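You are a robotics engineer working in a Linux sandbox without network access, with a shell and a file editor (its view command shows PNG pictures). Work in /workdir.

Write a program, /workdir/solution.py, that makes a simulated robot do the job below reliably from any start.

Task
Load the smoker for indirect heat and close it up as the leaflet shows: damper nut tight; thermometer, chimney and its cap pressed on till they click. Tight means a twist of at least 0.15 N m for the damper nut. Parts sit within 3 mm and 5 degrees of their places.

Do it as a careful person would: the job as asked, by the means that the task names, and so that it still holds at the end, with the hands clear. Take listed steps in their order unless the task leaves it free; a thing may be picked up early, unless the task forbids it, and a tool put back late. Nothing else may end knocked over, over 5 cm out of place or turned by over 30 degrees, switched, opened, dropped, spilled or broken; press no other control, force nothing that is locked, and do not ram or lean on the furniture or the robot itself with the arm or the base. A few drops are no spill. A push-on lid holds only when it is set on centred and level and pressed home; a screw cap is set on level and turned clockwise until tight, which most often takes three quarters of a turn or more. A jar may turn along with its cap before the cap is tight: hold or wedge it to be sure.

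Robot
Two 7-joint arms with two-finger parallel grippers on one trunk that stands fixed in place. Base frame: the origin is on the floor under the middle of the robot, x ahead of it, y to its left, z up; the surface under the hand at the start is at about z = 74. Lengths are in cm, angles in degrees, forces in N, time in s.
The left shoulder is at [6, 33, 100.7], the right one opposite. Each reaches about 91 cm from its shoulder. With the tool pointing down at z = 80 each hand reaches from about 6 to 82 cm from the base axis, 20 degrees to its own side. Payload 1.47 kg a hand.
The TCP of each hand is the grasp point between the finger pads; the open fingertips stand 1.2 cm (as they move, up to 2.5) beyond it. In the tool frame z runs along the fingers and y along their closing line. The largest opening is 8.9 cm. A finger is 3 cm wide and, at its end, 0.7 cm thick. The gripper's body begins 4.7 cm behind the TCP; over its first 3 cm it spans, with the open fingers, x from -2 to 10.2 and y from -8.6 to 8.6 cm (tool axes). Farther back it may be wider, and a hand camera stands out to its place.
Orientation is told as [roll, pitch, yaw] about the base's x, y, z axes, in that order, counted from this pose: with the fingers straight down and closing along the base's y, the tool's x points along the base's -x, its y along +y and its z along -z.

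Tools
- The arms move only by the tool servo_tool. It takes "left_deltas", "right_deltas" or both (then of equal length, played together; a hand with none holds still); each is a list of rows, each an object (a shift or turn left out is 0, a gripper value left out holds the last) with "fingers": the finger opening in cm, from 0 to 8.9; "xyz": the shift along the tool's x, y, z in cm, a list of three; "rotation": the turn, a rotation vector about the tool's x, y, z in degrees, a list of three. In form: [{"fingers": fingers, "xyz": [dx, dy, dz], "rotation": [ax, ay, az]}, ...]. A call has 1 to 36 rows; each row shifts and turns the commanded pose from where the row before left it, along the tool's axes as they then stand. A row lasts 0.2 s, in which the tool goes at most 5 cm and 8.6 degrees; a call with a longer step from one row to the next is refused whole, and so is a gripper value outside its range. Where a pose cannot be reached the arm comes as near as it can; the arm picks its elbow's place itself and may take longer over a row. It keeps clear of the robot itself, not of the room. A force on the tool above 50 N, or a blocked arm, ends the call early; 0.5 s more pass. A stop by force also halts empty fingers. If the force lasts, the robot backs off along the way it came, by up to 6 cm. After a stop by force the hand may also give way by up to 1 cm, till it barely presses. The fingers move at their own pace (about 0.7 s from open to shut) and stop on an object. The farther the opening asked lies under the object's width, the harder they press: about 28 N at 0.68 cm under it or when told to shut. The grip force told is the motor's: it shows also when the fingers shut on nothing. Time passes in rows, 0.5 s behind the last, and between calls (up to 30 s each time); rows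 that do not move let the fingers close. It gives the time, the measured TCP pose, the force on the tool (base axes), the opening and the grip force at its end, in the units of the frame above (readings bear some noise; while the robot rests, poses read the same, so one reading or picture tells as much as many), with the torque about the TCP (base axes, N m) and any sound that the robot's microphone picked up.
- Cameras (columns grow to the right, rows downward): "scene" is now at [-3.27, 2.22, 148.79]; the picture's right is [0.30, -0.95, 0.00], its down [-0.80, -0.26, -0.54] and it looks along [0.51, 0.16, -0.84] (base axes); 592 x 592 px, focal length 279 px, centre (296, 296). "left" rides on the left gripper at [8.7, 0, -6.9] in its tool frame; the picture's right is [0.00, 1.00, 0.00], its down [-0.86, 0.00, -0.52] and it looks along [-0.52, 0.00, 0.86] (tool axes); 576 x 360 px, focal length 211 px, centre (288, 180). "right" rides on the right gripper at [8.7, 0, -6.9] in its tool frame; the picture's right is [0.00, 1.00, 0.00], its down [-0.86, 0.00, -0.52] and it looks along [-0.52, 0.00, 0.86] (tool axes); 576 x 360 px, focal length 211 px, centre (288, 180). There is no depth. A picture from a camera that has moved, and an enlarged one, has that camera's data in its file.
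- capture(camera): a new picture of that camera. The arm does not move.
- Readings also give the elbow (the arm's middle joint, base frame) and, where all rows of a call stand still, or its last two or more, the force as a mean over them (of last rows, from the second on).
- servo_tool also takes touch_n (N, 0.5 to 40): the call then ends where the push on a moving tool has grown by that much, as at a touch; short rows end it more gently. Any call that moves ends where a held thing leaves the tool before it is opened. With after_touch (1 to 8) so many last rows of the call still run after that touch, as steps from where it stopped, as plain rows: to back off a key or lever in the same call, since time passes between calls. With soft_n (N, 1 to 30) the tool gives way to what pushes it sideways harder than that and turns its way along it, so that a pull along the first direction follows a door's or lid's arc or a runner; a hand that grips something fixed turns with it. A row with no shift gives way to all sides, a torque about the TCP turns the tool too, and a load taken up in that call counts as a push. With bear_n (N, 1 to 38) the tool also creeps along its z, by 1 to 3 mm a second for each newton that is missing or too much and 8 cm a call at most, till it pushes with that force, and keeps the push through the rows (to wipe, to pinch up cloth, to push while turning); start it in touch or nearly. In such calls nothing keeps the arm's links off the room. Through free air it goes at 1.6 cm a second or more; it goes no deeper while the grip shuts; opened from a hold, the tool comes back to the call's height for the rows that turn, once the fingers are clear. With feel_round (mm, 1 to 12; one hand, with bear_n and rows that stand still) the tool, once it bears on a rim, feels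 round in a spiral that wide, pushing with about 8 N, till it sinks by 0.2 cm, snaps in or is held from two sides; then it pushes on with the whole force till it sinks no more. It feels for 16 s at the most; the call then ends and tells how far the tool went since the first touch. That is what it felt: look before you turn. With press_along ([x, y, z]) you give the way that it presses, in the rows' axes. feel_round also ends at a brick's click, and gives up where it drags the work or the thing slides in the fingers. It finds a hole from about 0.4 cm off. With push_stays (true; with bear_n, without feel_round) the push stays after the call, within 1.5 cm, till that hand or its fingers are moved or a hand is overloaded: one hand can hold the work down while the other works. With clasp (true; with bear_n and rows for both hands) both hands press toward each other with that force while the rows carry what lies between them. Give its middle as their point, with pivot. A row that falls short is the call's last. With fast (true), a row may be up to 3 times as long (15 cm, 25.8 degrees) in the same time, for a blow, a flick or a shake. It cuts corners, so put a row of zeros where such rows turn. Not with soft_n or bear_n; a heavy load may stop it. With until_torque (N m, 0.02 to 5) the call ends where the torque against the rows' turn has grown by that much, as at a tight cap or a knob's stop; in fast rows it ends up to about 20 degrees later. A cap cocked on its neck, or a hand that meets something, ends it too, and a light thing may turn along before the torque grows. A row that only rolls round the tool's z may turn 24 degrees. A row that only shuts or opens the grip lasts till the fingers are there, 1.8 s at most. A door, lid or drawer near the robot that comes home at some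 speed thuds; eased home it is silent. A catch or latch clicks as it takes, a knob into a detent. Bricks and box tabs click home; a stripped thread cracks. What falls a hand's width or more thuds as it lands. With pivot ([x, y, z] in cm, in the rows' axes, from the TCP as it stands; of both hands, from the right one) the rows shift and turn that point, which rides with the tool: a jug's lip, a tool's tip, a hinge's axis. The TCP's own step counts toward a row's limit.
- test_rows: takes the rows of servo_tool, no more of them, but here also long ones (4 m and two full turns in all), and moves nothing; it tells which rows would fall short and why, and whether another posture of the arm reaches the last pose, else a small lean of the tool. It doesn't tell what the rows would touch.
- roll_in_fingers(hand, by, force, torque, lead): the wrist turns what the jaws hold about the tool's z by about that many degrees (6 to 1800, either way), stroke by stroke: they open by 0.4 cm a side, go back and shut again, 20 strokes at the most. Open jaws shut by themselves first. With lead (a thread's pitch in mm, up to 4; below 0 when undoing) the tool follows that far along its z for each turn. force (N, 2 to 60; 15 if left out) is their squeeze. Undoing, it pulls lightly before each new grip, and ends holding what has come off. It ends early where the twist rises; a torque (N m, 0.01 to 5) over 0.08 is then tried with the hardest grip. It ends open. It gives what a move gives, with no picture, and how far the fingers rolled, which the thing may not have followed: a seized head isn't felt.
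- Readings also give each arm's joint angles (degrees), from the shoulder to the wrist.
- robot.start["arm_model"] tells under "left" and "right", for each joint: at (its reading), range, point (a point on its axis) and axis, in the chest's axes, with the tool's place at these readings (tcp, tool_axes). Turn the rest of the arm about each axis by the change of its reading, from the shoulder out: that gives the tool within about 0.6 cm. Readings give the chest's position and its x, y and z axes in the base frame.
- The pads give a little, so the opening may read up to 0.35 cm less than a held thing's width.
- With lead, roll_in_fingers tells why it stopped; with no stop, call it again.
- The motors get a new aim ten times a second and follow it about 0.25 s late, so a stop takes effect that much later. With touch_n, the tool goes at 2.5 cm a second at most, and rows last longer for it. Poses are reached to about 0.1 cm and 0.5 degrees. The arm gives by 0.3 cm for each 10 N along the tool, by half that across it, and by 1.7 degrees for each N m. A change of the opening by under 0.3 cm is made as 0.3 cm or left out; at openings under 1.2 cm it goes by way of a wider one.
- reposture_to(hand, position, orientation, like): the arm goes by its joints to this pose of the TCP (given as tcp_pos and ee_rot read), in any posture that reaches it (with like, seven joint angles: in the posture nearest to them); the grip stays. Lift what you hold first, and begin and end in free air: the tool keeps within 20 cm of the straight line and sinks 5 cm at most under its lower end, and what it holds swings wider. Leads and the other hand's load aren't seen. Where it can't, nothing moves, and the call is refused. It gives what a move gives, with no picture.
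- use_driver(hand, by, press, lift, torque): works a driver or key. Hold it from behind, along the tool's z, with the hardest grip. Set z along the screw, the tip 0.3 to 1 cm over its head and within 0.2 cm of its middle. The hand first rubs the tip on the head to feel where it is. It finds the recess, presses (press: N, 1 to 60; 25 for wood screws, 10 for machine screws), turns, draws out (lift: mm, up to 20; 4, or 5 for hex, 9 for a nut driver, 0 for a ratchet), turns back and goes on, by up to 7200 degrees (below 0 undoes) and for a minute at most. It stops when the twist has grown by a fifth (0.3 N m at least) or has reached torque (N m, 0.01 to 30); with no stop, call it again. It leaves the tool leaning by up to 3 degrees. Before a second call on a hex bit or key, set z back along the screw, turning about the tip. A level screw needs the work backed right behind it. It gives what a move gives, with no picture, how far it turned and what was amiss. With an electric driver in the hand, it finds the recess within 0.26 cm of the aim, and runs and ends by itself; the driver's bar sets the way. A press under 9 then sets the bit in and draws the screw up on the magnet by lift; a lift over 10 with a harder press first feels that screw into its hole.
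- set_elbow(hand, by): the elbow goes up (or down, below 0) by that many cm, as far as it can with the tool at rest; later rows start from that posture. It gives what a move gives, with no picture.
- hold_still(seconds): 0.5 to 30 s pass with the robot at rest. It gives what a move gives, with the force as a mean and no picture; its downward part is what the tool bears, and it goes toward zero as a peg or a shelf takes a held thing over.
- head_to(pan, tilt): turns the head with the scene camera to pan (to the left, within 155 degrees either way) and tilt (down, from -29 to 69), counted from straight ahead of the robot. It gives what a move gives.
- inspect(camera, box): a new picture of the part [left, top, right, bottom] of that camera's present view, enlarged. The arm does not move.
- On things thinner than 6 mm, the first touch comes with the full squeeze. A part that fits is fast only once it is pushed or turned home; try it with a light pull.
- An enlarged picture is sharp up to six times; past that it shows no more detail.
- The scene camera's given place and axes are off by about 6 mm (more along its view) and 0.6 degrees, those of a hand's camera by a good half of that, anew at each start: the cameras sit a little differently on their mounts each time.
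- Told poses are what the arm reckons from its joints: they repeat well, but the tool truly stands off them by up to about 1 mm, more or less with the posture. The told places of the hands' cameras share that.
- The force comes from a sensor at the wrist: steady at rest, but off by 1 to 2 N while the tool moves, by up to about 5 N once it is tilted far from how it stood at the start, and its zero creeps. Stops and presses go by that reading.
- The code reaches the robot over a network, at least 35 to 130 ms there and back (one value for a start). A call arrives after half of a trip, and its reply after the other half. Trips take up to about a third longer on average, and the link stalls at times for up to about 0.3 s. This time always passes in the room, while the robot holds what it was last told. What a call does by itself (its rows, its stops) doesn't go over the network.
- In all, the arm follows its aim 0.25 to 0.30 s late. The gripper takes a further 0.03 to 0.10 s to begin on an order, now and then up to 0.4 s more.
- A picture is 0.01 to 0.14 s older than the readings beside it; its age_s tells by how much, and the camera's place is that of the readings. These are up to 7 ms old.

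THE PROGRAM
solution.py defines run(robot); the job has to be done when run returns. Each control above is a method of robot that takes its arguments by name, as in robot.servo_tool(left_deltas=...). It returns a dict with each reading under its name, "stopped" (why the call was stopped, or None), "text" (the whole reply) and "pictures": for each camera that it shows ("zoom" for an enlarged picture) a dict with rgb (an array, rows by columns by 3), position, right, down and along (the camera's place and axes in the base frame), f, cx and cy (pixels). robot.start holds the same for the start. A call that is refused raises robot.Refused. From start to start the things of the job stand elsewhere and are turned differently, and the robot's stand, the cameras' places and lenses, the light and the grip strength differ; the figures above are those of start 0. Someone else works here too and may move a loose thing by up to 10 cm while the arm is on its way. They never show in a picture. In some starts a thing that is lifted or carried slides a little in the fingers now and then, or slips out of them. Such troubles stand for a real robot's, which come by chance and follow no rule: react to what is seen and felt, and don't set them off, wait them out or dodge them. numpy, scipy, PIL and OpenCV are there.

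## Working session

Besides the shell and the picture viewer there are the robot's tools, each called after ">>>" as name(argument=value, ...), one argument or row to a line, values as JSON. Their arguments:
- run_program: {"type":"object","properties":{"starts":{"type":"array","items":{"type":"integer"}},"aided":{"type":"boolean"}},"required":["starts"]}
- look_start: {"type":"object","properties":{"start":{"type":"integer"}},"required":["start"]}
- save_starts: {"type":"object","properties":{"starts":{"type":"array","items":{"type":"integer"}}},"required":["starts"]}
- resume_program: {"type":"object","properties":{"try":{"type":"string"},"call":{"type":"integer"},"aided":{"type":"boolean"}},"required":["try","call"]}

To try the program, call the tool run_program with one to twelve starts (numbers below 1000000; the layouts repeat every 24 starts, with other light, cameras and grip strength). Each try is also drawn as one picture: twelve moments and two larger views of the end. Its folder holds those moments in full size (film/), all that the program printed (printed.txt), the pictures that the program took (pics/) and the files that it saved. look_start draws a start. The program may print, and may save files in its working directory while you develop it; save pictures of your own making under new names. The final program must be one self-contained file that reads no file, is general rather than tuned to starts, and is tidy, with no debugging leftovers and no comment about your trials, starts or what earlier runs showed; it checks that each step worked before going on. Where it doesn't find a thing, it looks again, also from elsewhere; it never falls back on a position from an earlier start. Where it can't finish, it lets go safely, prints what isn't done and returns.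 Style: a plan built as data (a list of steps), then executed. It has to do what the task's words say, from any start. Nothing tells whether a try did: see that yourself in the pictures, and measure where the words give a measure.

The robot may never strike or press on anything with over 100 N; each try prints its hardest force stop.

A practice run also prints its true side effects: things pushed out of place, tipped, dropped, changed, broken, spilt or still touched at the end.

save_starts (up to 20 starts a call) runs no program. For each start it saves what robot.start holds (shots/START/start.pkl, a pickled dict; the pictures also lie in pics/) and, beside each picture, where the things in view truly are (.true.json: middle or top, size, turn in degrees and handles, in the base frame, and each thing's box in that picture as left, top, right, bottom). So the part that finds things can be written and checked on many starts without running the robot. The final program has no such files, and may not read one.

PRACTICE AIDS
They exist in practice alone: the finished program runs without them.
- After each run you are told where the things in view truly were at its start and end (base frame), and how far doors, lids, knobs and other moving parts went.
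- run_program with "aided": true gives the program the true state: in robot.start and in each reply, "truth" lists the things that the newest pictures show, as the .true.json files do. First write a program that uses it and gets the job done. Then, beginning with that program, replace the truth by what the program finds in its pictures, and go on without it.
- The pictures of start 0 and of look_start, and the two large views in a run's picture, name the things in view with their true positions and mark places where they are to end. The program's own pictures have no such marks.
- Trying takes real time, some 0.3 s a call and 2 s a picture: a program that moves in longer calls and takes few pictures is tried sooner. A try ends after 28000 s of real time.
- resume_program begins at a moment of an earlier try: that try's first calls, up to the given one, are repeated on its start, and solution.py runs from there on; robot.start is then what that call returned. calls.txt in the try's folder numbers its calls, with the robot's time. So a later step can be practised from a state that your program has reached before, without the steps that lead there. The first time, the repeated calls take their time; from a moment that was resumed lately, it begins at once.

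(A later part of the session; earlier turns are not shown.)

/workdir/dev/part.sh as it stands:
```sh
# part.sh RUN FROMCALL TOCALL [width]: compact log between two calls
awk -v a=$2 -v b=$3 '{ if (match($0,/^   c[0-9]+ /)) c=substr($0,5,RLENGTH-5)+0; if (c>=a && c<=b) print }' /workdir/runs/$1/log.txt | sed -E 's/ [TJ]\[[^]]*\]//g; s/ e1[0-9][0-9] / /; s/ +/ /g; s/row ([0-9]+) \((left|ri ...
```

```bash
cd /workdir; cat src/50_planning.py; sed -n 1,40p dev/hook.py; ls runs | tail -8; ls runs/033_start16 | head -50
```

```text
# ---------------------------------------------------------------------------------------- planning

MAX_TILT = 70                     # of the tool near the bench
CRUISING = TABLE + 11.5           # over the top of every loose thing
HEAD_ROOM = 2.5                   # the hand comes straight down to a part, and leaves it, from at least this height


class Relief:
    """The height of the things that stand about (the bench is the first): coarsely, or finely close to a point."""

    def __init__(self, things, close_to=None):
        middle, half, self.cell = ((55, 10), 90, 0.5) if close_to is None else (close_to[:2], 32, 0.1)
        self.bench, self.low = things[0], np.array(middle) - half
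        self.heights = np.full((int(2 * half / self.cell),) * 2, TABLE, np.float32)
        self.widened = {}
        for thing in [*things[1:], Thing(SURROUNDINGS, self.bench.pose), Thing(PILLARS, frame())]:
            shape = thing.kind.hollow or thing.kind.shape
            for solid, planes in zip(shape.solids, shape.planes):
                self.add(apply(thing.pose, solid), planes @ inverse(thing.pose))

    def add(self, solid, planes):
        cells = (solid[:, :2] - self.low) / self.cell
        first = np.maximum(cells.min(0).round().astype(int), 0)
        last = np.minimum(cells.max(0).round().astype(int) + 1, len(self.heights))
        if np.all(last > first):
            inside = np.zeros(last - first, np.uint8)
            cv2.fillConvexPoly(inside, cv2.convexHull(((cells - first)[:, ::-1] * 16).round().astype(np.int32)), 1, shift=4)
            index = np.argwhere(inside) + first
            roof = planes[planes[:, 2] > 0.15]
            tops = (-((self.low + self.cell * index) @ roof[:, :2].T + roof[:, 3]) / roof[:, 2]).min(1)
            self.heights[tuple(index.T)] = np.maximum(self.heights[tuple(index.T)], np.minimum(tops, solid[:, 2].max()))

    def depth(self, x, y, z, margin):
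        """For each row of points, how far the deepest lies under the top of what stands within the margin of it."""
        size = 2 * round(margin / self.cell) + 1
        if size not in self.widened:
            self.widened[size] = cv2.dilate(self.heights, cv2.getStructuringElement(cv2.MORPH_ELLIPSE, (size, size)))
        i, j = (np.clip((c - np.float32(low)) / self.cell + 0.5, 0, len(self.heights) - 1).astype(np.int32)
                for c, low in zip((x, y), self.low))
        return (self.widened[size][i, j] - z).max(1)

    def lift(self, poses, points, margin):
        """How far each pose would have to rise for the points to clear everything, with a margin sideways."""
        return np.concatenate([[]] + [self.depth(*spread_out(poses[first:first + 200], points), margin)
                                      for first in range(0, len(poses), 200)])

    def top(self, point, margin=0):
        return self.lift(frame(*point[:2])[None], np.zeros((1, 3)), margin)[0]

    def arm_lift(self, arm, poses):
        x, y, z = arm.links(poses)
        return self.depth(x, y, np.where(x > 21, z, np.inf), 6) + 5

    def hand_lift(self, poses, opening, margin):
        fingers, hand = finger_points(round(opening, 1))
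        return np.maximum(self.lift(poses, fingers, margin) + 0.1, self.lift(poses, hand, margin + 0.4) + 0.5)


def shelf_room(bench, poses, points):
    """How far the points keep from the shelf and the leaflet at each of the poses."""
    x, y, z = spread_out(inverse(bench.pose) @ poses, points)
    return np.max([21.9 + 0.31 * np.maximum(z - 19, 0) - x, np.abs(y) - 22.4, 15.5 - z], axis=0).min(1)


def sweep_poses(arm, start, end):
    """Poses from start to end; the tool turns the way that the last joint allows."""
    yaws = [arm.heading(pose)[0] for pose in (start, end)]
    leans = [motion_of(pose @ DOWN @ frame(yaw=-yaw)) for pose, yaw in zip((start, end), yaws)]
    change = leans[1] - leans[0]
    count = int(max(length(change[:3]) / 2.5, np.hypot(length(change[3:]), yaws[1] - yaws[0]) / 7.5)) + 1
    return [twist(leans[0] + share * change) @ frame(yaw=yaws[0] + share * (yaws[1] - yaws[0])) @ DOWN
            for share in np.linspace(0, 1, count + 1)]


def route(arm, relief, start, end, opening, load=None):
    """Poses that lead from start to end over everything known; None if there are none.

    load holds the points of what the hand carries, in the tool frame. Where it can, a long way also clears
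    whatever may have been put in it unseen. Where the shelf is in the way the hand first draws back to a line,
    and the less room there is, the closer together the poses lie.
    """
    points = np.vstack([hand_points(opening), *([] if load is None else [load[::2]])])
    ends = np.array([start, end])
    allowed, room = max(1.15, *arm.strain(ends) + 0.05), shelf_room(relief.bench, ends, points).min() - 0.1
    cautions = [(2, CRUISING), (2, 0), (1, 0), (0.5, 0)][0 if length((end - start)[:2, 3]) > 6 else 1:]
    for (margin, floor), (line, aside) in product(cautions, [(99, 0), *product((14, 8, 4, 0, -6, -12), (0, 12, -12))]):
        backs = [min(relief.bench.pose[0, 3] + line - pose[0, 3], 0) for pose in (start, end)]
        if line < 99 and not any(backs):
            continue
        stops = [start, *(frame(back, aside * (back < 0)) @ pose for back, pose in zip(backs, (start, end))), end]
        poses = np.array([pose for a, b in zip(stops, stops[1:]) if max(gap(a, b)) > 1e-3
                          for pose in sweep_poses(arm, a, b)] or [end])
        high = poses.copy()
        high[:, 2, 3] += np.maximum(floor - spread_out(poses, points)[2].min(1), 0)
        spare = (arm.strain(high) < 1) & (shelf_room(relief.bench, high, points) > 3)
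        needed = poses[:, 2, 3] + np.maximum(relief.lift(poses, points, margin) + 0.75 * margin, relief.arm_lift(arm, poses))
        needed[[0, -1]] = np.maximum(needed[[0, -1]], poses[[0, -1], 2, 3])
        needed = np.maximum(maximum_filter1d(needed, 3), spare * high[:, 2, 3])
        poses[:, 2, 3] = np.maximum(poses[:, 2, 3], np.minimum(np.maximum.accumulate(needed),
                                                              np.maximum.accumulate(needed[::-1])[::-1]))
        least = 0.8 * margin if margin > 0.5 else min(0.4, room)
        if arm.strain(poses).max() < allowed and shelf_room(relief.bench, poses, points).min() > least:
            poses = pace(start, [*poses, end], 1.4 * margin, 4 * margin)
            if shelf_room(relief.bench, np.array(poses), points).min() > least:
                return poses
    return None


@lru_cache
def grips_of(hold):
    """The tool poses of a hold, in the part's frame, as it closes and as it carries; and their costs."""
    grips = []
    for (i, point), (j, depth), pitch, roll, spin, side in product(enumerate(hold.points), enumerate(hold.depths),
                                                                   hold.pitches, hold.rolls, hold.spins, hold.sides):
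        if side * pitch >= 0 and (pitch or not side):
            square = frame(*point, spin) @ DOWN @ turn(x=hold.slant) @ turn(y=pitch)
            inward = frame(side, 0, depth - fingertip(hold.width))
            closing = square @ turn(x=roll) @ inward
            cost = 0.2 * i + 0.4 * j ** 2 + min(abs(pitch), 60) / 40 + abs(roll) / (5 if hold.squares else 12) + abs(side)
            cost += hold.price
            grips.append((closing, square @ inward if hold.squares else closing, cost))
    return [np.array(column) for column in zip(*grips)]


@lru_cache
def touches_of(kind, opening):
    """The tool poses, in a part's frame, that set the fingertips on the middle of its top; and their costs.

    A tool that leans meets a blunt top with the lowest edge of its fingertips, and a pointed one with their face.
    """
    poses, costs = [], []
    for pitch, roll, spin in product(steps(-60, 60, 10), (0,) if opening else steps(-24, 24, 8), (0, 90)):
        lean = frame(*kind.shape.middle[:2], kind.shape.corners[:, 2].max(), spin) @ DOWN @ turn(y=pitch) @ turn(x=roll)
        contact = (0, 0, -0.48 * length(lean[2, :2])) if kind is CAP else np.sign(lean[2, :3].round(2)) * (1.35, 0.6, 0)
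        poses.append(lean @ frame(*contact) @ frame(z=-fingertip(opening)))
        costs.append(abs(pitch) / 30 + abs(roll) / 20)
    return np.array(poses), np.array(costs)


def all_round(kind, pose, tools):
    """Tool poses in a part's frame, for each turn in which the part looks the same at a pose."""
    return (pose @ kind.symmetries[None] @ tools[:, None]).reshape(-1, 4, 4)


class Transfer(NamedTuple):
    cost: float
    arm: Arm
    part: Thing
    origin: np.ndarray            # where it lies
    hold: Hold
    grip: np.ndarray              # the tool in the part's frame as it closes
    carry: np.ndarray             # and as it carries the part
    opening: float                # of the fingers on their way down to the part
    goal: np.ndarray              # the part's pose at the end, as the grip suits it
    drop: float

    @property
    def ends(self):
        """The tool's poses as it grips and as it lets go."""
        return self.origin @ self.grip, raised(self.goal @ self.carry, self.drop)


def release_opening(width):
    return max(width + 0.55, 1.4)


def ease(arms, relief, poses, opening):
    """For each arm, what the poses cost it; infinity where they are out of the question."""
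    above = raised(poses, HEAD_ROOM)
    strain = np.array([np.where(relief.arm_lift(arm, poses) > 0, 9, np.maximum(arm.strain(poses), arm.strain(above) - 0.1))
                       for arm in arms])
    room, fine = np.zeros(len(poses)), strain.min(0) < 1
    room[fine] = np.minimum(*(shelf_room(relief.bench, tried[fine], hand_points(opening)) for tried in (poses, above)))
    cost = np.interp(room, (0.6, 1.2, 3), (4.5, 2, 0)) + (tilt_of(poses @ DOWN) / 40) ** 2 + 2 * strain ** 2
    return np.where((strain < 1) & (room > 0.6), cost, np.inf)


class Site:
    """A part among the other things, as the gripper has to fit round it at a spot."""

    def __init__(self, arms, things, part, spot):
        self.arms, self.things, self.part, self.spot = arms, things, part, spot
        others = [thing for thing in things if thing is not part]
        self.coarse, self.fine = Relief(others), Relief(others, spot)

    @cached_property
    def with_part(self):
        return Relief(self.things, self.spot)

    def pick_costs(self, poses, width):
        """What it costs each arm to grip at the poses, and how wide to open for it."""
        costs, opening = np.full((len(self.arms), len(poses)), np.inf), np.zeros(len(poses))
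        left = np.flatnonzero(tilt_of(poses @ DOWN) <= MAX_TILT)
        eased = costs.copy()
        eased[:, left] = ease(self.arms, self.coarse, poses[left], min(width + 1.8, 8.8))
        left = np.flatnonzero(np.isfinite(eased.min(0)))
        left = left[self.fine.hand_lift(poses[left], width, 0.1) <= 0]
        for room, margin, price in ((0.9, 0.5, 0), (0.6, 0.3, 0.5), (1.3, 0.3, 0.7), (0.35, 0.1, 1.5), (0.9, 0.1, 1.5)):
            wide = min(max(width + 2 * room, 1.3), 8.8)
            clear = self.with_part.hand_lift(poses[left], wide, margin) <= 0
            costs[:, left[clear]], opening[left[clear]] = eased[:, left[clear]] + price, wide
            left = left[~clear]
        return costs, opening

    def place_costs(self, poses, width, max_tilt):
        """What it costs each arm to let go at the poses, and from how much higher it has to do that."""
        price, drop = np.full(len(poses), np.inf), np.zeros(len(poses))
        left = np.flatnonzero(tilt_of(poses @ DOWN) <= max_tilt)
        left = left[np.min([arm.strain(poses[left]) for arm in self.arms], axis=0) < 1.1]
        for margin, extra in ((0.1, 2), (0.3, 0.5), (0.5, 0)):
            lift = np.maximum(*(self.fine.hand_lift(poses[left], wide, margin) for wide in (width, release_opening(width))))
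            left, lift = left[lift <= self.part.kind.may_drop], np.maximum(lift[lift <= self.part.kind.may_drop], 0)
            better = extra + 2.5 * lift < price[left]
            price[left[better]], drop[left[better]] = (extra + 2.5 * lift)[better], lift[better]
        costs, left = np.tile(price, (len(self.arms), 1)), np.flatnonzero(np.isfinite(price))
        lifted = poses[left]
        lifted[:, 2, 3] += drop[left]
        costs[:, left] += ease(self.arms, self.coarse, lifted, release_opening(width))
        return costs, drop

    def touch_costs(self, poses, opening):
        """What it costs each arm to get right to the poses."""
        costs, drop = self.place_costs(poses, opening, MAX_TILT)
        return np.where(drop > 0, np.inf, costs)


def transfers(arms, part, goals, things, max_tilt):
    """The ways to take a part from where it lies to one of the goal poses, which lie at one spot."""
    here, there = Site(arms, things, part, part.middle), Site(arms, things, part, goals[0][:3, 3])
    found, ups = [], part.kind.symmetries[:, 2, 2]
    overturned = np.where(part.sided & (np.outer(ups, ups) < 0), np.inf, 0)
    for hold in part.kind.holds:
        closing, carrying, costs = grips_of(hold)
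        closing, carrying = (part.kind.symmetries[None] @ poses[:, None] for poses in (closing, carrying))
        pick, opening = here.pick_costs(part.pose @ closing.reshape(-1, 4, 4), hold.width)
        pick, opening = pick.reshape(len(arms), len(costs), -1), opening.reshape(len(costs), -1)
        useful = np.flatnonzero(np.isfinite(pick).any(axis=(0, 2)))
        for goal in goals if len(useful) else ():
            place, drop = there.place_costs(goal @ carrying[useful].reshape(-1, 4, 4), hold.width, max_tilt)
            place, drop = place.reshape(len(arms), len(useful), -1), drop.reshape(len(useful), -1)
            place += abs(tilt_of(goal) - tilt_of(goals[0])) / 4
            for (a, arm), (u, g) in product(enumerate(arms), enumerate(useful)):
                pairs = pick[a, g, :, None] + place[a, u] + overturned
                if np.isfinite(pairs.min()):
                    pairs += np.abs(arm.heading(part.pose @ closing[g])[0][:, None] - arm.heading(goal @ carrying[g])[0]) / 300
                    i, j = np.unravel_index(pairs.argmin(), pairs.shape)
                    found.append(Transfer(costs[g] + pairs[i, j], arm, part, part.pose, hold, closing[g, i], carrying[g, i],
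                                          opening[g, i], goal @ carrying[g, j] @ inverse(carrying[g, i]), drop[u, j]))
    return found


def ways_from(pose, distance, headings):
    """For each heading, some poses along a level way that ends at a distance from a pose."""
    return [np.array([frame(*share * distance * np.array([np.cos(heading), np.sin(heading)])) @ pose
                      for share in (0.25, 0.5, 0.75, 1)]) for heading in np.radians(headings)]


def looking_at(point, distance, heading, elevation):
    """The tool pose whose camera looks at a point, from a heading and down by an elevation."""
    tool = frame(yaw=heading) @ turn(y=elevation - 58.8) @ DOWN
    camera = tool @ CAMERA_MOUNT
    return frame(*(point - distance * camera[:3, 2] - camera[:3, 3])) @ tool
# ---- dev hook (never in the final file)
import sys, pickle, time, traceback, os
np.set_printoptions(precision=2,suppress=True,linewidth=200)
NAMES={'smoker firebox':FIREBOX,'charcoal basket':BASKET,'charcoal briquette':BRIQUETTE,'hickory stick':STICK,'heat baffle':BAFFLE,'drip pan':PAN,'cooking grate':GRATE,'peppered brisket piece':MEAT,'smoker lid':LID,'vent damper':DAMPER,'grease cup':CUP,'damper nut':NUT,'lid thermometer':THERMOMETER,'chimney pipe':PIPE,'chimney cap':CAP,'fittings board':BOARD}
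class Dev: n=0; v=0; job=None; truth=None; depth=0; t=0
LAST={}
def watch():
    held=[a.load.kind for a in Dev.job.arms if a.load] if Dev.job else []
    for x in Dev.truth:
        k=NAMES.get(x['name']); c=np.array(x['centre']); old=LAST.setdefault(x['name'],[]); most={BRIQUETTE:6,STICK:2}.get(k,1)
        if not k: continue
        d=[length(c-o) for o in old]
        if k in held or Dev.job and any(t.kind is k and t.base and length(t.middle-c)<1.5 for t in Dev.job.things) and len(old)==most==1 and min(d)>3: LAST[x['name']]=[]
        elif len(old)<most and min(d,default=9)>1: old.append(c)
        elif d and min(d)>0.35:
            seen=[np.array(y['centre']) for y in Dev.truth if y['name']==x['name']]
            i=min(range(len(old)),key=lambda i:d[i]+99*any(length(old[i]-q)<.35 for q in seen))
            print(f"  TRUTH moved {x['name']} {old[i]} -> {c} tilt {x['tilt']} call {Dev.n}"); old[i]=c
class Spy:
    def __init__(s,r): s._r=r; s.start=r.start; s.Refused=r.Refused
    def __getattr__(s,name):
        f=getattr(s._r,name)
        def g(**k):
            r=f(**k); Dev.n+=1; Dev.t=r.get('time_s',Dev.t)
            if r.get('truth'):
                Dev.truth=r['truth']; watch()
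            if r.get('heard') and name in('test_rows','capture','inspect'): print('HEARD in',name,r['heard'],Dev.n)
            if name=='test_rows':
                if 'short' in r['text']: print('   test:',r['text'][:260])
            elif name not in('capture','inspect'):
                h=k.get('hand') or ('left' if 'left_deltas' in k else 'right'); rows=k.get(h+'_deltas',[])
                opt={a:(np.round(b,2).tolist() if a=='press_along' else b) for a,b in k.items() if not a.endswith('deltas') and a not in('hand','press_along')}
                ex=[l for l in r['text'].split('\n') if not l.startswith(('left_','right_','chest','head','time_s','stopped','stops so','truth')) and 'joints allow' not in l]
                st=(r['stopped'] or '').replace('the force on the tool changed by as much as was asked; the commanded pose now lies on the row\'s line, as far along as the tool got','TOUCH').replace('stopped in ','')
                print(f"   c{Dev.n} {Dev.t:.0f}s {h[0]} {name if name!='servo_tool' else len(rows)} {opt or ''} p{r[h+'_tcp_pos']} r{r[h+'_ee_rot']} F{r[h+'_contact_force']} T{r[h+'_ft_torque']} w{r[h+'_grip_width']} g{r[h+'_gripper_force']} J{np.round(r[h+'_joint angles']).astype(int).tolist()} e{r[h+'_elbow'][2]:.0f} {st} {ex or ''}".replace(', ',','))
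            return r
        return g
_View=View.__init__
def vinit(s,picture,camera,opening):
    _View(s,picture,camera,opening); Dev.v+=1; s.id=Dev.v; s.path=os.path.abspath(f'v{Dev.v:03d}.pkl')
029_start23
030_start15
031_start15
032_start15
033_start14
033_start16
033_start17
033_start19
calls.txt
film
film.png
fits.pkl
log.txt
pics
printed.txt
solution.py
start0.pkl
state0.pkl
state1.pkl
state10.pkl
state11.pkl
state12.pkl
state13.pkl
state14.pkl
state15.pkl
state16.pkl
state17.pkl
state18.pkl
state18_2.pkl
state19.pkl
state2.pkl
state20.pkl
state21.pkl
state22.pkl
state23.pkl
state24.pkl
state25.pkl
state26.pkl
state26_2.pkl
state26_3.pkl
state26_4.pkl
state26_5.pkl
state3.pkl
state4.pkl
state5.pkl
state6.pkl
state7.pkl
state8.pkl
state9.pkl
v001.pkl
v002.pkl
v003.pkl
v004.pkl
v005.pkl
v006.pkl
v007.pkl
v008.pkl
v009.pkl
```

```bash
cd /workdir; sed -n 40,120p dev/hook.py; cat dev/fake.py | head -80; sh dev/sm.sh 033_start16 | tail -40
```

```text
    _View(s,picture,camera,opening); Dev.v+=1; s.id=Dev.v; s.path=os.path.abspath(f'v{Dev.v:03d}.pkl')
    j=Dev.job; hand=[a.name for a in j.arms if a.camera is camera][0]
    pickle.dump(dict(picture={k:(cv2.imencode('.png',v)[1] if k=='rgb' else v) for k,v in picture.items()},hand=hand,shift=camera.shift,offset=camera.offset,opening=opening,things=[(t.kind.name,t.pose) for t in j.things],truth=Dev.truth,call=Dev.n),open(f'v{Dev.v:03d}.pkl','wb'))
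View.__init__=vinit
def truth_of(t):
    c=[x for x in Dev.truth or [] if NAMES.get(x['name']) is t.kind]
    if not c: return ''
    x=min(c,key=lambda x:length(np.array(x['centre'])-t.middle)); m=t.middle-([0,0,1.25] if t.kind is FIREBOX else 0)
    return f" | truth d{m-np.array(x['centre'])} yaw {x['yaw']} tilt {x['tilt']}"
_fit=fit
def fit(things,views,*a,**k):
    if Dev.depth or len(things)!=1 or not views: return _fit(things,views,*a,**k)
    t=things[0]; m0=t.middle; p0=t.pose; _fit(things,views,*a,**k)
    print(f"  fit v{','.join(str(v.id) for v in views)} {t.kind.name} sup {t.support:.2f} at{t.middle} yaw {yaw_of(t.pose):.1f} tilt {tilt_of(t.pose):.1f} d{t.middle-m0} r{motion_of(t.pose@inverse(p0))[3:].round(1)}{truth_of(t)}")
    with open('fits.pkl','ab') as f: pickle.dump(([v.id for v in views],t.kind.name,p0,t.pose,t.support),f)
def quiet(name,after):
    f=globals()[name]
    def g(*a,**k):
        Dev.depth+=1; t0=time.process_time()
        try: r=f(*a,**k)
        finally: Dev.depth-=1
        after(r,a,time.process_time()-t0); return r
    globals()[name]=g
def tell(t): return f"{t.kind.name} {t.middle} yaw {yaw_of(t.pose):.0f} tilt {tilt_of(t.pose):.0f} sup {t.support:.2f}"
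quiet('search',lambda r,a,dt:print(f'  search {len(a[0])} least {a[-1]} {dt:.1f}s:','; '.join(tell(t) for t in r)))
quiet('hunt',lambda r,a,dt:print(f'  hunt v{[v.id for v in a[1]]} {dt:.1f}s:','; '.join(tell(t) for t in sorted(r,key=lambda t:-t.support)[:6])))
def pf(r,a,dt):
    print(f'  freely v{[v.id for v in a[1]]} {dt:.1f}s',tell(a[0]),truth_of(a[0]))
    with open('fits.pkl','ab') as f: pickle.dump(([v.id for v in a[1]],a[0].kind.name,a[0].pose,a[0].pose,a[0].support),f)
quiet('pose_freely',pf)
_choose=Handler.choose
def choose(s,parts,goals,mt):
    t0=time.process_time(); r=_choose(s,parts,goals,mt); part=r.part if r else parts[0]
    print(f'  choose {time.process_time()-t0:.1f}s',tell(part),r and f"{r.arm.name} cost {r.cost:.2f} open {r.opening:.1f} drop {r.drop:.2f} tilts {tilt_of(part.pose@r.grip@DOWN):.0f}/{tilt_of(r.goal@r.carry@DOWN):.0f}/{tilt_of(r.goal):.0f} tip{apply(r.grip,[0,0,fingertip(r.hold.width)])} to {r.goal[:3,3]}"); return r
_check=Handler.check_load
def check(s,arm,view):
    t=arm.load; m=t.kind.shape.middle; p0=arm.load_pose; Dev.depth+=1; b=support_of(t,visible_edges(t,[view],s.scene.things))
    try: _check(s,arm,view)
    finally: Dev.depth-=1
    c=[x for x in Dev.truth or [] if NAMES.get(x['name']) is t.kind]; tr=''
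    if c:
        x=min(c,key=lambda x:length(np.array(x['centre'])-t.middle)); tr=f" | true{apply(inverse(view.tool),x['centre'])} tilt {x['tilt']} (est {tilt_of(t.pose):.0f})"
    print(f"  load v{view.id} {t.kind.name} at{apply(arm.load_pose,m)} s{b:.2f} {f'SLID d{apply(arm.load_pose,m)-apply(p0,m)} r{motion_of(arm.load_pose@inverse(p0))[3:].round(1)}' if p0 is not arm.load_pose else ''}{tr}")
Handler.check_load=check
_slide=Handler.slide_firebox
def slide_firebox(s,b,g): print('SLIDE firebox',(g-b.pose)[:2,3]); return _slide(s,b,g)
Handler.slide_firebox=slide_firebox
Handler.choose=choose
_refit=Scene.refit
def refit(s,t,views,*a,**k):
    m0=t.middle; Dev.depth+=1
    try: r=_refit(s,t,views,*a,**k)
    finally: Dev.depth-=1
    print(f"  refit v{','.join(str(v.id) for v in views)} {t.kind.name} {'' if r else 'GONE '}s{t.support:.2f} n{len(t.views)} at{t.middle} yaw {yaw_of(t.pose):.1f} tilt {tilt_of(t.pose):.1f} d{t.middle-m0}{truth_of(t)}"); return r
Scene.refit=refit
_init=Job.__init__
def init(s,*a): _init(s,*a); Dev.job=s.scene; Dev.J=s
Job.__init__=init
def state(job):
    I=job.scene.inventory
    return dict(things=[(t.kind.name,t.pose,t.support,I.index(t.base) if t.base else None,t.found,[getattr(v,'path',None) for v in t.views]) for t in I],cams=[(a.camera.shift,a.camera.offset,a.camera.certainty) for a in job.scene.arms],done={PLAN.index(s):I.index(t) if t else None for s,t in job.done.items()},home=[I.index(t) for t in I if t.fast],sided=[I.index(t) for t in I if t.sided],lane=[t.pose for t in job.handler.lane],call=Dev.n,v=Dev.v)
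_attempt=Job.attempt
def attempt(s,step):
    i=PLAN.index(step); n=s.tries[step]+1
    print(f'== step {i} {step} call {Dev.n} t {Dev.t} real {time.time()-Dev.t0:.0f}'); pickle.dump(state(s),open(f"state{i}{'' if n==1 else '_%d'%n}.pkl",'wb'))
    return _attempt(s,step)
Job.attempt=attempt
for _c in (Survey,Put,Centre,Fetch,PushBack,Tighten,TryOn,Press):
    def _w(f):
        def g(*a):
            try: return f(*a)
            except Setback: raise
            except Exception: traceback.print_exc(file=sys.stdout); raise
        return g
    _c.perform=_w(_c.perform)
_verify=Put.measure
def verify(step,s,part,*a,**k):
    try: return _verify(step,s,part,*a,**k)
    finally:
        c=[x for x in Dev.truth or [] if NAMES.get(x['name']) is part.kind]; b=[x for x in Dev.truth or [] if NAMES.get(x['name']) is step.onto]
        if c and b:
"""offline planner harness: kinematic fake robot, no vision"""
import sys,pickle,time,json
sys.path.insert(0,'/workdir/dev')
import sol
from sol import *
from off import NAMES,truth,tool_of
import smalltruth
np.set_printoptions(precision=2,suppress=True,linewidth=160)
S0=pickle.load(open('/workdir/runs/016_start24/start0.pkl','rb'))
K={k.name:k for k in list(NAMES.values())+[BENCH]}
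class Fake:
    class Refused(Exception): pass
    def __init__(s): s.start=dict(S0); s.P={h:PARKED[h].copy() for h in HANDS}; s.w={h:8.9 for h in HANDS}; s.start.update(s.read()); s.rows=0
    def read(s):
        r={'stopped':None,'text':''}
        for h,P in s.P.items():
            r[h+'_tcp_pos']=P[:3,3].tolist(); r[h+'_ee_rot']=Rotation.from_matrix((P@DOWN)[:3,:3]).as_euler('xyz',degrees=True).tolist(); r[h+'_grip_width']=s.w[h]; r[h+'_gripper_force']=10; r[h+'_elbow']=[0,0,125]; r[h+'_joint angles']=[0]*7
        return r
    def servo_tool(s,**k):
        for h in HANDS:
            for row in k.get(h+'_deltas',[]):
                s.rows+=1
                s.P[h]=s.P[h]@twist(np.r_[row.get('xyz',[0,0,0]),row.get('rotation',[0,0,0])]); s.w[h]=row.get('fingers',s.w[h])
        return s.read()
    def test_rows(s,**k): return {}
    def reposture_to(s,**k): return s.read()
def restore(path):
    st=pickle.load(open(path,'rb')); job=Job(Fake(),PLAN); I=job.scene.inventory
    for t,x in zip(I,st['things']): t.pose,t.support,t.base,t.found=x[1],x[2],None if x[3] is None else I[x[3]],x[4]
    return job
def world(s):
    if s>=12:
        T=[Thing(K[n],p) for n,p in pickle.load(open(f'/workdir/dev/known/world{s}.pkl','rb'))]
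        job=Job(Fake(),PLAN); job.scene.inventory=T; job.scene.bench=T[0]
        return job
    kn,_=pickle.load(open(f'/workdir/dev/known/known{s}.pkl','rb'))
    T=[Thing(K[n],p) for n,p in kn if K[n] is not PIPE]; x,y,z,yaw=smalltruth.S[s][3]
    T.append(Thing(PIPE,frame(x,y,74,yaw+90)@PIPE.rests[1]))
    if not any(t.kind is CAP for t in T):
        x,y,z,yaw=smalltruth.S[s][4]; T.append(Thing(CAP,frame(x,y,74,yaw)@CAP.rests[1]))
    for t in T: straighten(t)
    job=Job(Fake(),PLAN); job.scene.inventory=T; job.scene.bench=T[0]
    return job
PUTS=[s for s in PLAN if hasattr(s,'place')]
#### 033_start16
|0 find parts c0 |1 baske c32 e0.3/0 T-1,0,0/0 |2 centre baske c67 |3 briqu c67 e1.4/1 T0,-1,0/0 |4 briqu c101 e3.0/1 T4,1,0/0 <briqu -0.1,0.4,0.0 c142> e0.9/1 T0,-1,0/-1 |5 briqu c153 e1.4/1 T-1,1,0/1 |6 briqu c186 e1.4/1 T0,1,0/1 |7 briqu c220 SLID e1.3/0 T0,1,0/0 |8 briqu c255 <briqu 0.0,1.4,0.0 c261> e6.5/6 T2,-2,0/-1 e1.9/0 T-1,-1,0/0 |9 centre baske c329 |10 stick c329 e1.5/0 T0,-1,0/0 |11 stick c355 e0.2/0 T1,0,0/0 |12 pan c381 e2.0/0 T1,3,0/1 |13 centre pan c429 |14 baffl c448 e0.6/0 T-1,1,0/0 |15 cup c480 e1.0/0 |16 grate c519 e0.0/0 T0,0,0/0 |17 brisk c550 SLID e1.0/1 T0,-1,0/1 |18 bring dampe c584 SLID <fireb -2.6,0.0,0.0 c600> <fireb -1.3,-0.1,0.0 c601> 
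   !Trying to bring the vent damper within reach: the left arm did not get there: it fell short.
 |18 bring dampe c603 |19 bring nut c603 |20 bring therm c603 |21 bring pipe c603 |22 bring cap c603 |23 push back c603 |24 lid c603 SLID e0.5/0 T-2,1,0/0 |25 dampe c640 e0.6/0 T1,-1,0/1 |26 nut c676 
   !Trying to put the damper nut in its place: the damper nut is not where it was.
 |26 nut c706 
   !Trying to put the damper nut in its place: the damper nut left the fingers.
 |26 nut c823 
   !Trying to put the damper nut in its place: there is no way to grip the damper nut.
 |26 nut c874 
   !Trying to put the damper nut in its place: there is no way to grip the damper nut.
 |26 nut c889 
   !Trying to put the damper nut in its place: there is no way to grip the damper nut.
   !Not done: put the damper nut in its place.
   !END calls 908 t 1347.3 real 1534
```

```bash
cd /workdir; sh dev/part.sh 033_start16 676 908 230 | grep -v "TRUTH" | grep -v "^   c" | cut -c1-330 | head -70
```

```text
 c678 942s l 18 p[26.08,52.05,110.06] r[0.3,-0.1,99.8] F[-0.6,0.0,0.7] w5.58 g0.1 
 c680 948s r 30 p[73.57,-23.75,86.42] r[0.0,31.2,-139.8] F[0.6,0.1,-0.4] w8.84 g0.1 
 c683 953s r 17 p[72.79,-18.14,86.04] r[0.1,-10.9,-40.3] F[0.3,0.2,-0.5] w8.84 g0.1 
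 c686 961s r 36 p[72.76,-23.88,87.31] r[-4.6,-8.8,62.3] F[0.2,0.3,-0.6] w8.84 g0.0 
 c687 962s r 5 p[72.74,-24.32,85.97] r[0.1,-10.8,40.0] F[0.4,0.1,-0.8] w8.84 g0.0 
 freely v[193, 194, 195] 1.7s damper nut [ 77.01 -21.21 75. ] yaw -4 tilt 1 sup 0.36 
 c690 966s r 7 p[73.22,-24.17,91.31] r[0.1,-10.8,40.0] F[0.1,0.1,-0.7] w8.84 g0.1 
 c693 971s r 20 p[75.34,-17.92,92.69] r[0.1,31.3,160.0] F[0.6,0.0,-0.6] w8.84 g0.0 
 c696 977s r 28 p[71.79,-16.54,91.37] r[0.0,-10.7,-20.2] F[0.3,0.2,-0.7] w8.84 g0.0 
 refit v198,197,196 fittings board s0.33 n6 at[ 64.41 -22.79 75.5 ] yaw 90.0 tilt 0.0 d[ 0.01 0.15 -0. ]
 refit v196,198,197 chimney cap s0.50 n6 at[67.15 -8.63 76.6 ] yaw 0.1 tilt 0.0 d[ 0. 0.01 -0. ]
 search 1 least 0.55 0.6s: 
 search 1 least 0.43 0.7s: 
 search 1 least 0.33 0.7s: 
 hunt v[196, 197, 198] 2.6s: damper nut [ 76.79 -21.06 75.18] yaw 35 tilt 4 sup 0.31; damper nut [ 76.85 -21.03 75.15] yaw -144 tilt 1 sup 0.31; damper nut [ 76.73 -21.04 75.21] yaw 33 tilt 12 sup 0.27; damper nut [ 76.74 -21.1 75
 c699 984s r 7 p[72.15,-19.4,86.34] r[0.0,-10.7,-20.2] F[0.1,0.0,-0.5] w8.84 g0.1 
 c702 989s r 20 p[73.89,-23.52,86.82] r[0.2,31.0,-139.4] F[0.4,0.1,-0.7] w8.84 g0.1 
 c705 996s r 29 p[73.06,-24.17,86.35] r[-0.1,-10.8,39.9] F[0.2,0.1,-0.8] w8.84 g0.2 
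 freely v[199, 200, 201] 1.9s damper nut [ 76.9 -21.09 75.17] yaw 32 tilt 1 sup 0.39 
Trying to put the damper nut in its place: the damper nut is not where it was.
== step 26 put the damper nut in its place call 706 t 995.5 real 1127
 c708 1005s r 34 p[25.93,-52.14,109.83] r[-0.1,0.2,-99.9] F[0.2,0.1,-0.7] w8.84 g0.0 
 c709 1009s r reposture_to {'position': [26.0,-52.0,110.0],'orientation': [0.0,0.0,-99.99999999999999],'like': [10,-50,-30,127,-23,97,-95]} p[25.95,-51.97,110.02] r[-0.1,-0.2,-100.0] F[0.2,0.3,-0.8] w8.84 g0.0 
 c711 1014s l 23 p[49.02,16.09,111.21] r[-0.3,16.2,100.0] F[-1.0,0.0,1.2] w8.84 g0.1 
 c714 1018s l 15 p[38.57,13.86,108.34] r[0.0,-10.8,20.1] F[-0.7,0.0,1.2] w8.84 g0.0 
 refit v202,203 lid s0.77 n3 at[48.6 17.51 90.65] yaw -85.4 tilt 0.0 d[-0.01 0.02 -0. ] | truth d[-0. -0.09 -0.05] yaw -86.0 tilt 0
 c717 1022s l 15 p[36.62,21.86,102.65] r[0.1,31.2,94.9] F[-0.8,-0.1,1.1] w8.87 g0.2 
 c721 1026s l 15 p[36.61,49.83,102.54] r[0.0,31.3,95.3] F[-0.7,-0.4,0.9] w8.87 g0.0 
 c725 1029s l 10 p[25.95,52.0,110.01] r[0.0,-0.1,99.9] F[-0.9,-0.1,1.0] w8.84 g0.1 
 c727 1032s r 12 p[36.68,-35.85,102.67] r[0.2,31.3,-94.9] F[0.5,-0.2,-0.7] w8.84 g0.1 
 c731 1035s r 14 p[36.67,-9.86,102.65] r[0.2,31.3,-94.9] F[0.0,-0.3,-0.8] w8.84 g0.0 
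 c735 1039s r 17 p[69.43,-1.07,102.45] r[-0.1,30.9,179.9] F[0.5,0.1,-0.7] w8.84 g0.0 
 c739 1043s r 13 p[69.44,-25.14,102.74] r[-0.3,31.4,179.9] F[0.6,0.1,-0.7] w8.84 g0.0 
 c743 1048s r 24 p[25.95,-51.87,110.13] r[0.2,-0.4,-100.1] F[0.1,0.1,-0.7] w8.84 g0.0 
 c745 1053s l 21 p[69.38,48.93,102.57] r[-0.1,31.1,-179.7] F[-0.7,0.0,0.9] w8.87 g0.0 
 c749 1057s l 14 p[69.37,22.91,102.66] r[0.0,31.2,179.8] F[-0.4,0.0,1.3] w8.84 g0.2 
 fit v204,205,206,207,208,209,210,211,212,213,214,215,216,217,218,219 bench sup 0.61 at[56.37 17.06 96. ] yaw -0.0 tilt 0.0 d[0.08 0.17 0. ] r[ 0. -0. 0.1]
 refit v205,204,210,214 firebox s0.63 n6 at[48.74 15.13 81.44] yaw -85.7 tilt 0.0 d[-0.02 0.01 -0. ] | truth d[0.04 0.03 0.09] yaw -86.0 tilt 0
 refit v215,209,214,213 fittings board s0.48 n6 at[ 64.41 -22.8 75.5 ] yaw 90.0 tilt 0.0 d[ 0. -0. -0.]
 refit v219,213,212,218 thermometer GONE s0.19 n5 at[71.09 10.99 75.55] yaw 0.2 tilt 0.0 d[0. 0. 0.]
 refit v219,217,218,216 chimney pipe s0.60 n6 at[72.7 32.7 75.95] yaw -73.0 tilt 90.0 d[-0.02 0. -0. ]
 refit v213,212,215,210 chimney cap s0.63 n6 at[67.15 -8.64 76.6 ] yaw 0.0 tilt 0.0 d[ 0. -0.01 -0. ]
 search 2 least 0.55 3.0s: 
 search 2 least 0.43 2.8s: damper nut [ 76.49 -21.23 74.8 ] yaw 1 tilt 0 sup 0.68; thermometer [71.22 11.57 75.18] yaw 66 tilt 49 sup 0.50
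 fit v204,205,206,207,208,209,210,211,212,213,214,215,216,217,218,219 firebox sup 0.60 at[48.73 15.03 81.44] yaw -85.9 tilt 0.0 d[-0.01 -0.1 -0. ] r[-0. -0. -0.2] | truth d[ 0.03 -0.07 0.09] yaw -86.0 tilt 0
 fit v205,172,173,204,210,214 firebox sup 0.58 at[48.73 14.97 81.44] yaw -85.9 tilt 0.0 d[-0. -0.07 -0. ] r[-0. -0. -0.] | truth d[ 0.03 -0.13 0.09] yaw -86.0 tilt 0
 fit v12,215,197,198,10,6 fittings board sup 0.48 at[ 64.45 -22.8 75.5 ] yaw 90.0 tilt 0.0 d[ 0.05 -0.01 -0. ] r[-0. 0. 0.]
 fit v215,213,214,212,208 damper nut sup 0.70 at[ 76.54 -21.22 74.8 ] yaw 1.5 tilt 0.0 d[0.05 0.01 0. ] r[ 0. -0. 0.6]
 fit v219,213,218,212,204 thermometer sup 0.51 at[71.22 11.58 75.18] yaw 65.7 tilt 49.0 d[0. 0.01 0. ] r[ 0. -0. -0.7]
 fit v16,219,217,14,15,218 chimney pipe sup 0.58 at[72.72 32.7 75.95] yaw -73.1 tilt 90.0 d[ 0.02 0. -0. ] r[ 0. 0. -0.1]
 fit v213,10,12,196,198,8 chimney cap sup 0.46 at[67.19 -8.63 76.6 ] yaw 0.2 tilt 0.0 d[ 0.04 0. -0. ] r[-0. 0. 0.2]
 c753 1070s l 25 p[25.95,51.94,109.91] r[-0.1,0.0,100.0] F[-0.7,0.4,1.0] w8.84 g0.1 
 c755 1077s r 30 p[73.52,-23.6,86.31] r[-0.4,31.3,-140.3] F[0.4,0.0,-0.6] w8.84 g0.0 
 c758 1081s r 17 p[72.74,-18.06,85.99] r[0.1,-11.0,-39.9] F[0.0,0.3,-0.7] w8.84 g0.1 
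 c761 1089s r 36 p[72.81,-23.84,87.37] r[-4.5,-9.0,62.1] F[0.3,-0.7,-0.8] w8.84 g0.1 
 c762 1091s r 5 p[72.79,-24.4,86.02] r[0.0,-10.6,40.0] F[0.1,0.0,-0.6] w8.84 g0.1 
 freely v[220, 221, 222] 1.8s damper nut [ 76.75 -20.97 75.06] yaw 4 tilt 1 sup 0.39 
 c765 1095s r 7 p[71.91,-24.82,91.35] r[0.0,-10.6,40.0] F[0.0,0.2,-0.7] w8.84 g0.1 
 c768 1099s r 20 p[74.08,-18.68,92.72] r[0.0,31.1,159.9] F[0.3,-0.1,-0.7] w8.84 g0.1 
 c771 1106s r 28 p[70.58,-17.31,91.29] r[0.3,-10.7,-20.3] F[0.2,0.2,-0.6] w8.84 g0.0 
 refit v224,225,223 fittings board GONE s0.29 n6 at[ 64.45 -22.8 75.5 ] yaw 90.0 tilt 0.0 d[0. 0. 0.]
 refit v223,225,224 chimney cap s0.49 n6 at[67.19 -8.63 76.6 ] yaw -3.3 tilt 0.0 d[-0. 0. -0.]
 search 1 least 0.55 0.6s: 
 search 1 least 0.43 0.6s: 
 search 1 least 0.33 0.6s: 
 search 1 least 0.55 0.4s: 
 search 1 least 0.43 0.4s: 
 search 1 least 0.33 0.4s: 
 hunt v[223, 224, 225] 2.5s: damper nut [ 76.8 -21.03 75.15] yaw -145 tilt 1 sup 0.31; damper nut [ 76.81 -21.05 75.13] yaw 34 tilt 2 sup 0.30; damper nut [ 76.56 -21.16 75.36] yaw 39 tilt 6 sup 0.26
 c774 1114s r 7 p[72.17,-19.41,86.31] r[-0.1,-11.1,-19.8] F[0.2,0.1,-0.8] w8.84 g0.1 
```

```bash
cd /workdir; grep -n "NUT\b" src/20_models.py; sed -n '/^class Kind/,/^BENCH/p' src/20_models.py | head -90; cat dev/off.py | head -60
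```

```text
173:NUT = Kind("damper nut", SHAPES["nut"], (-0.45, 0.2, -0.75), fold=0, rests=(frame(), lying(SHAPES["nut"], 50)),
class Kind:
    name: str
    shape: Shape
    tone: tuple = (0, 0, 0)       # log brightness, log red/green and log blue/green against the bench
    fold: int = 1                 # how often it looks the same in one turn about z; 0 if it is round
    flips: tuple = (np.eye(4),)   # other turns that leave it looking the same
    rests: tuple = (np.eye(4),)   # how it may lie on a level surface, upright first
    mistakes: tuple = (np.eye(4),)    # poses that a first search may take for its own
    details: Shape = None         # the features that tell those apart
    hollow: Shape = None          # what stands in the gripper's way, where that is less than the shape
    holds: tuple = ()
    may_drop: float = 0.0         # how far over its place it may be let go if the fingers find no room
    may_tip: float = 0.0          # and by what angle off level
    straddle: float = 0.0         # the opening of the fingertips that touch its top

    @cached_property
    def symmetries(self):
        turns = self.fold or 24
        return np.array([flip @ frame(yaw=360 * k / turns) for flip in self.flips for k in range(turns)])

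    @cached_property
    def falls(self):
        """How it may lie on uneven ground or after a fall, but for its yaw."""
        tilts = np.arange(22.5, 91 if len(self.flips) > 1 else 181, 22.5) if self.small else (12, 25, 40)
        spins = range(0, 360 // self.fold, 45) if self.fold else (0,)
        return [lying(self.shape, 0), *(lying(self.shape, tilt, spin) for tilt, spin in product(tilts, spins))]

    @property
    def small(self):
        return self.shape.radius < 4


def lying(shape, tilt, spin=0):
    """The pose of a shape that is spun and tilted and rests on z = 0, with its middle over the origin."""
    pose = turn(y=tilt) @ frame(yaw=spin) @ frame(*-shape.middle)
    return raised(pose, -apply(pose, shape.corners)[:, 2].min())


def upside_down(height):
    return frame(z=height) @ turn(y=180)


def vent_holes(x, z):
    return [circle(0.52, z, x + dx, dy, 16) for dx, dy in ((1.6, 0), (-1.6, 0), (0, 1.6), (0, -1.6))]


def firebox_shape():
    lip = walls([(13.5 + out, 9 + out, z)
                 for out, z in ((0.55, 11.3), (0.55, 12.28), (0.35, 12.28), (0.13, 11.75), (0.13, 11.3))])
    body = walls([(13.5 - t, 9 - t, z) for t in (0, 0.3) for z in (2.6, 11.47)])
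    rails = [block(-11, 11, 8.1 * s, 8.7 * s, 9.4, 9.77) for s in BOTH]
    guide = (0.2, 2.9), (0.62, 2.9), (0.62, 9.3), (0.42, 9.3), (0.2, 8.6)
    guides = [np.array([[x * t, y * s, z] for y in (7.4, 8.7) for x, z in guide]) for s in BOTH for t in BOTH]
    floor, ring = block(-13.2, 13.2, -8.7, 8.7, 2.6, 2.9), cylinder(2.4, 6, 6.6, 16.33)
    return Shape(lip + body + rails + guides + [floor, ring], [circle(2.1, 6.6, 16.33)], spacing=0.4)


def lid_shape():
    body = np.vstack([oblong(13.5, 9, 0), oblong(13.5, 9, 1.2), oblong(12.37, 7.85, 6.17)])
    stud, socket = cylinder(0.25, 6.17, 8.3, -7.5, 0, 16), cylinder(0.86, 6.17, 8.17, 6.6, -4.2)
    collar, handle = cylinder(1.55, 6.17, 7.55, 8.8, 4), block(-0.87, 0.87, -4.92, 4.92, 8.8, 10.3)
    marks = vent_holes(-7.5, 6.17) + [circle(0.25, 8.17, 6.6, -4.2, 12), circle(1.3, 7.55, 8.8, 4)]
    return Shape([body, stud, socket, collar, handle], marks)


def basket_shape():
    rim = walls([(5.4 - t, 7.75 - t, z) for t in (0, 0.3) for z in (0, 2.12)])
    dividers = [block(-5.1, 5.1, y - 0.12, y + 0.12, 0, 1.5) for y in (2.48, -2.48)]
    floor, tab = block(-5.3, 5.3, -7.6, 7.6, 0, 0.4), block(-0.12, 0.12, -1.6, 1.6, 1, 5.92)
    return Shape(rim + dividers + [block(-0.12, 0.12, -7.45, 7.45, 0, 1.5), floor, tab])


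def grate_shape():
    bars = [rod((1.42 * k, -8.3, 0.29), (1.42 * k, 8.3, 0.29), 0.12) for k in range(-9, 10)]
    sides = [rod((-13, 8.36 * s, 0.28), (13, 8.36 * s, 0.28), 0.16) for s in BOTH]
    posts = [rod((0, 3.03 * s, 0.3), (0, 3.03 * s, 3), 0.2) for s in BOTH]
    return Shape(bars + sides + posts + [rod((0, -2.4, 3.52), (0, 2.4, 3.52), 0.2)], spacing=0.8)


def cap_shape():
    hat = np.vstack([cylinder(2.4, 1.95, 2.76), circle(0.48, 3.6)])
    return Shape([cylinder(1.55, 0, 0.96), cylinder(1.96, 0.96, 1.17), cylinder(1.24, 1.17, 1.95), hat])


def steps(first, last, step):
    return tuple(sorted(np.arange(first, last + step / 2, step), key=abs))


PIPE_LENGTH = 5.3
SHAPES = {
"""offline helpers"""
import sys,pickle,json,time,glob
sys.path.insert(0,'/workdir/dev')
from sol import *
from geo import sheet
import smalltruth
np.set_printoptions(precision=2,suppress=True,linewidth=160)
def tool_of(t,e):
    T=frame(*t); T[:3,:3]=Rotation.from_euler('xyz',e,degrees=True).as_matrix()@np.diag([-1.,1,-1]); return T
ST={}
def load(f,cams,hand=None):
    d=pickle.load(open(f,'rb'))
    for h,(t,e,w) in d['tcp'].items():
        if np.linalg.norm(np.array(t)-d['position'])<12:
            import os
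            st=os.path.dirname(f)+'/start.pkl'
            if not os.path.exists(st): st='/workdir/shots/0/start.pkl'
            if st not in ST: ST[st]=pickle.load(open(st,'rb'))
            S=ST[st]; cams[h].shift=S['pictures'][h]['position']-(tool_of(S[h+'_tcp_pos'],S[h+'_ee_rot'])@CAMERA_MOUNT)[:3,3]
            v=View(d,cams[h],w); v.hand=h; v.opening=w; v.rgb=d['rgb']; v.name=f; return v
NAMES={'smoker firebox':FIREBOX,'charcoal basket':BASKET,'charcoal briquette':BRIQUETTE,'hickory stick':STICK,'heat baffle':BAFFLE,'drip pan':PAN,'cooking grate':GRATE,'peppered brisket piece':MEAT,'smoker lid':LID,'vent damper':DAMPER,'grease cup':CUP,'damper nut':NUT,'lid thermometer':THERMOMETER,'chimney pipe':PIPE,'chimney cap':CAP,'fittings board':BOARD}
def truth(s):
    out=[]
    for t in json.load(open(f'/workdir/runs/007_start{s}/truth.json')):
        k=NAMES.get(t['name'])
        if k and k not in(CUP,NUT,THERMOMETER,PIPE,CAP): out.append((k,np.array(t['centre']),t['yaw']))
    for k,t in zip((CUP,NUT,THERMOMETER,PIPE,CAP),smalltruth.S[s]): out.append((k,np.array(t[:3]),t[3]))
    return out
def overlay(v,things,gamma=.7,scale=1,others=None,crop=None,col=(0,255,0)):
    rgb=np.clip((v.image/16)**2,0,255)
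    im=cv2.resize((255*(rgb/255.)**gamma).astype(np.uint8),None,fx=scale,fy=scale,interpolation=cv2.INTER_CUBIC); allp=[]
    for t in things:
        e=visible_edges(t,[v],things if others is None else others,2000).get(v)
        if e is None: continue
        uv=(v.project(apply(t.pose,e[0]))[0]+.5)*scale-.5; allp.append(uv)
        for u in uv: cv2.circle(im,tuple(np.round(u*16).astype(int)),8,col,-1,cv2.LINE_AA,4)
    c,_=cv2.findContours(cv2.resize(v.blind,None,fx=scale,fy=scale,interpolation=cv2.INTER_NEAREST),cv2.RETR_LIST,cv2.CHAIN_APPROX_SIMPLE); cv2.drawContours(im,c,-1,(0,160,255),1)
    if crop and allp:
        uv=np.vstack(allp); a=np.maximum(uv.min(0)-crop,0).astype(int); b=(uv.max(0)+crop).astype(int); im=im[a[1]:b[1],a[0]:b[0]]
    return im
def loadv(run,i,st=None):
    d=pickle.load(open(f'{run}/v{i:03d}.pkl','rb')); p=d['picture']; p['rgb']=cv2.imdecode(p['rgb'],1)
    c=Camera(d['shift']); c.offset=d['offset'] if st is None else st['cams'][0 if d['hand']=='left' else 1][1]
    v=View(p,c,d['opening']); v.id=i; v.d=d; return v
KINDS={k.name:k for k in list(NAMES.values())+[BENCH]}
def things_of(v): return [Thing(KINDS[n],p) for n,p in v.d['things']]
```

```bash
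cd /workdir; cat dev/vv.py | head -30; python dev/vv.py 033_start16 193 194 195 196 197 198 215 213; sed -n 170,180p src/20_models.py; grep -n '"nut"' src/20_models.py
```

```text
"""vv.py RUN ids... : montage of saved views"""
import sys,pickle,cv2,numpy as np,glob
d=sorted(glob.glob(f'/workdir/runs/{sys.argv[1]}*'))[-1]; ims=[]
for i in sys.argv[2:]:
    v=pickle.load(open(f'{d}/v{int(i):03d}.pkl','rb')); im=cv2.imdecode(v['picture']['rgb'],1)
    im=cv2.resize((255*(im/255.)**.7).astype(np.uint8),(576,360)); cv2.putText(im,i,(5,15),0,.5,(255,255,0)); ims.append(im)
while len(ims)%2: ims.append(ims[0]*0)
cv2.imwrite('/tmp/m.png',np.vstack([np.hstack(ims[k:k+2]) for k in range(0,len(ims),2)])[...,::-1])
           holds=[Hold(((0, 0, 3.9),), 3.92, 0.55, (1, 0.7, 0.4, 0), steps(-172.5, 180, 7.5), sides=ANY_SIDE)])
DAMPER = Kind("vent damper", SHAPES["damper"], (-0.2, 0, 0.04), fold=4, flips=(frame(), upside_down(0.8)),
              holds=[Hold(((0, 0, 0.4),), 5.1, 0.6, (0.25, 0.05, -0.15), steps(-40, 40, 10), spins=(15, 45, 75), sides=ANY_SIDE)])
NUT = Kind("damper nut", SHAPES["nut"], (-0.45, 0.2, -0.75), fold=0, rests=(frame(), lying(SHAPES["nut"], 50)),
           holds=[Hold(((0, 0, 1.1),), 2.58, 0.6, (0.65, 0.3, 0), ANY_PITCH, sides=ANY_SIDE)])
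THERMOMETER = Kind("thermometer", SHAPES["thermometer"], (0.15, 0, 0.03), fold=0,
                   rests=(frame(), lying(SHAPES["thermometer"], 49)),
                   holds=[Hold(((0, 0, 2.7),), 4.3, 1, (0.9, 0.6, 0.3), ANY_PITCH)])
PIPE = Kind("chimney pipe", SHAPES["pipe"], (-0.25, 0, 0.05), fold=0, flips=(frame(), upside_down(PIPE_LENGTH)),
            rests=(frame(), lying(SHAPES["pipe"], 90)), straddle=2.5,
            holds=[Hold(((0, 0, 3.6), (0, 0, 2.7)), 3.9, 1, (1.2, 0.7, 0.35), steps(-172.5, 180, 7.5)),
121:    "nut": Shape([cylinder(0.75, 0, 0.55), cylinder(1.3, 0.55, 1.6)], [circle(0.3, 1.6, sides=12)]),
173:NUT = Kind("damper nut", SHAPES["nut"], (-0.45, 0.2, -0.75), fold=0, rests=(frame(), lying(SHAPES["nut"], 50)),
```

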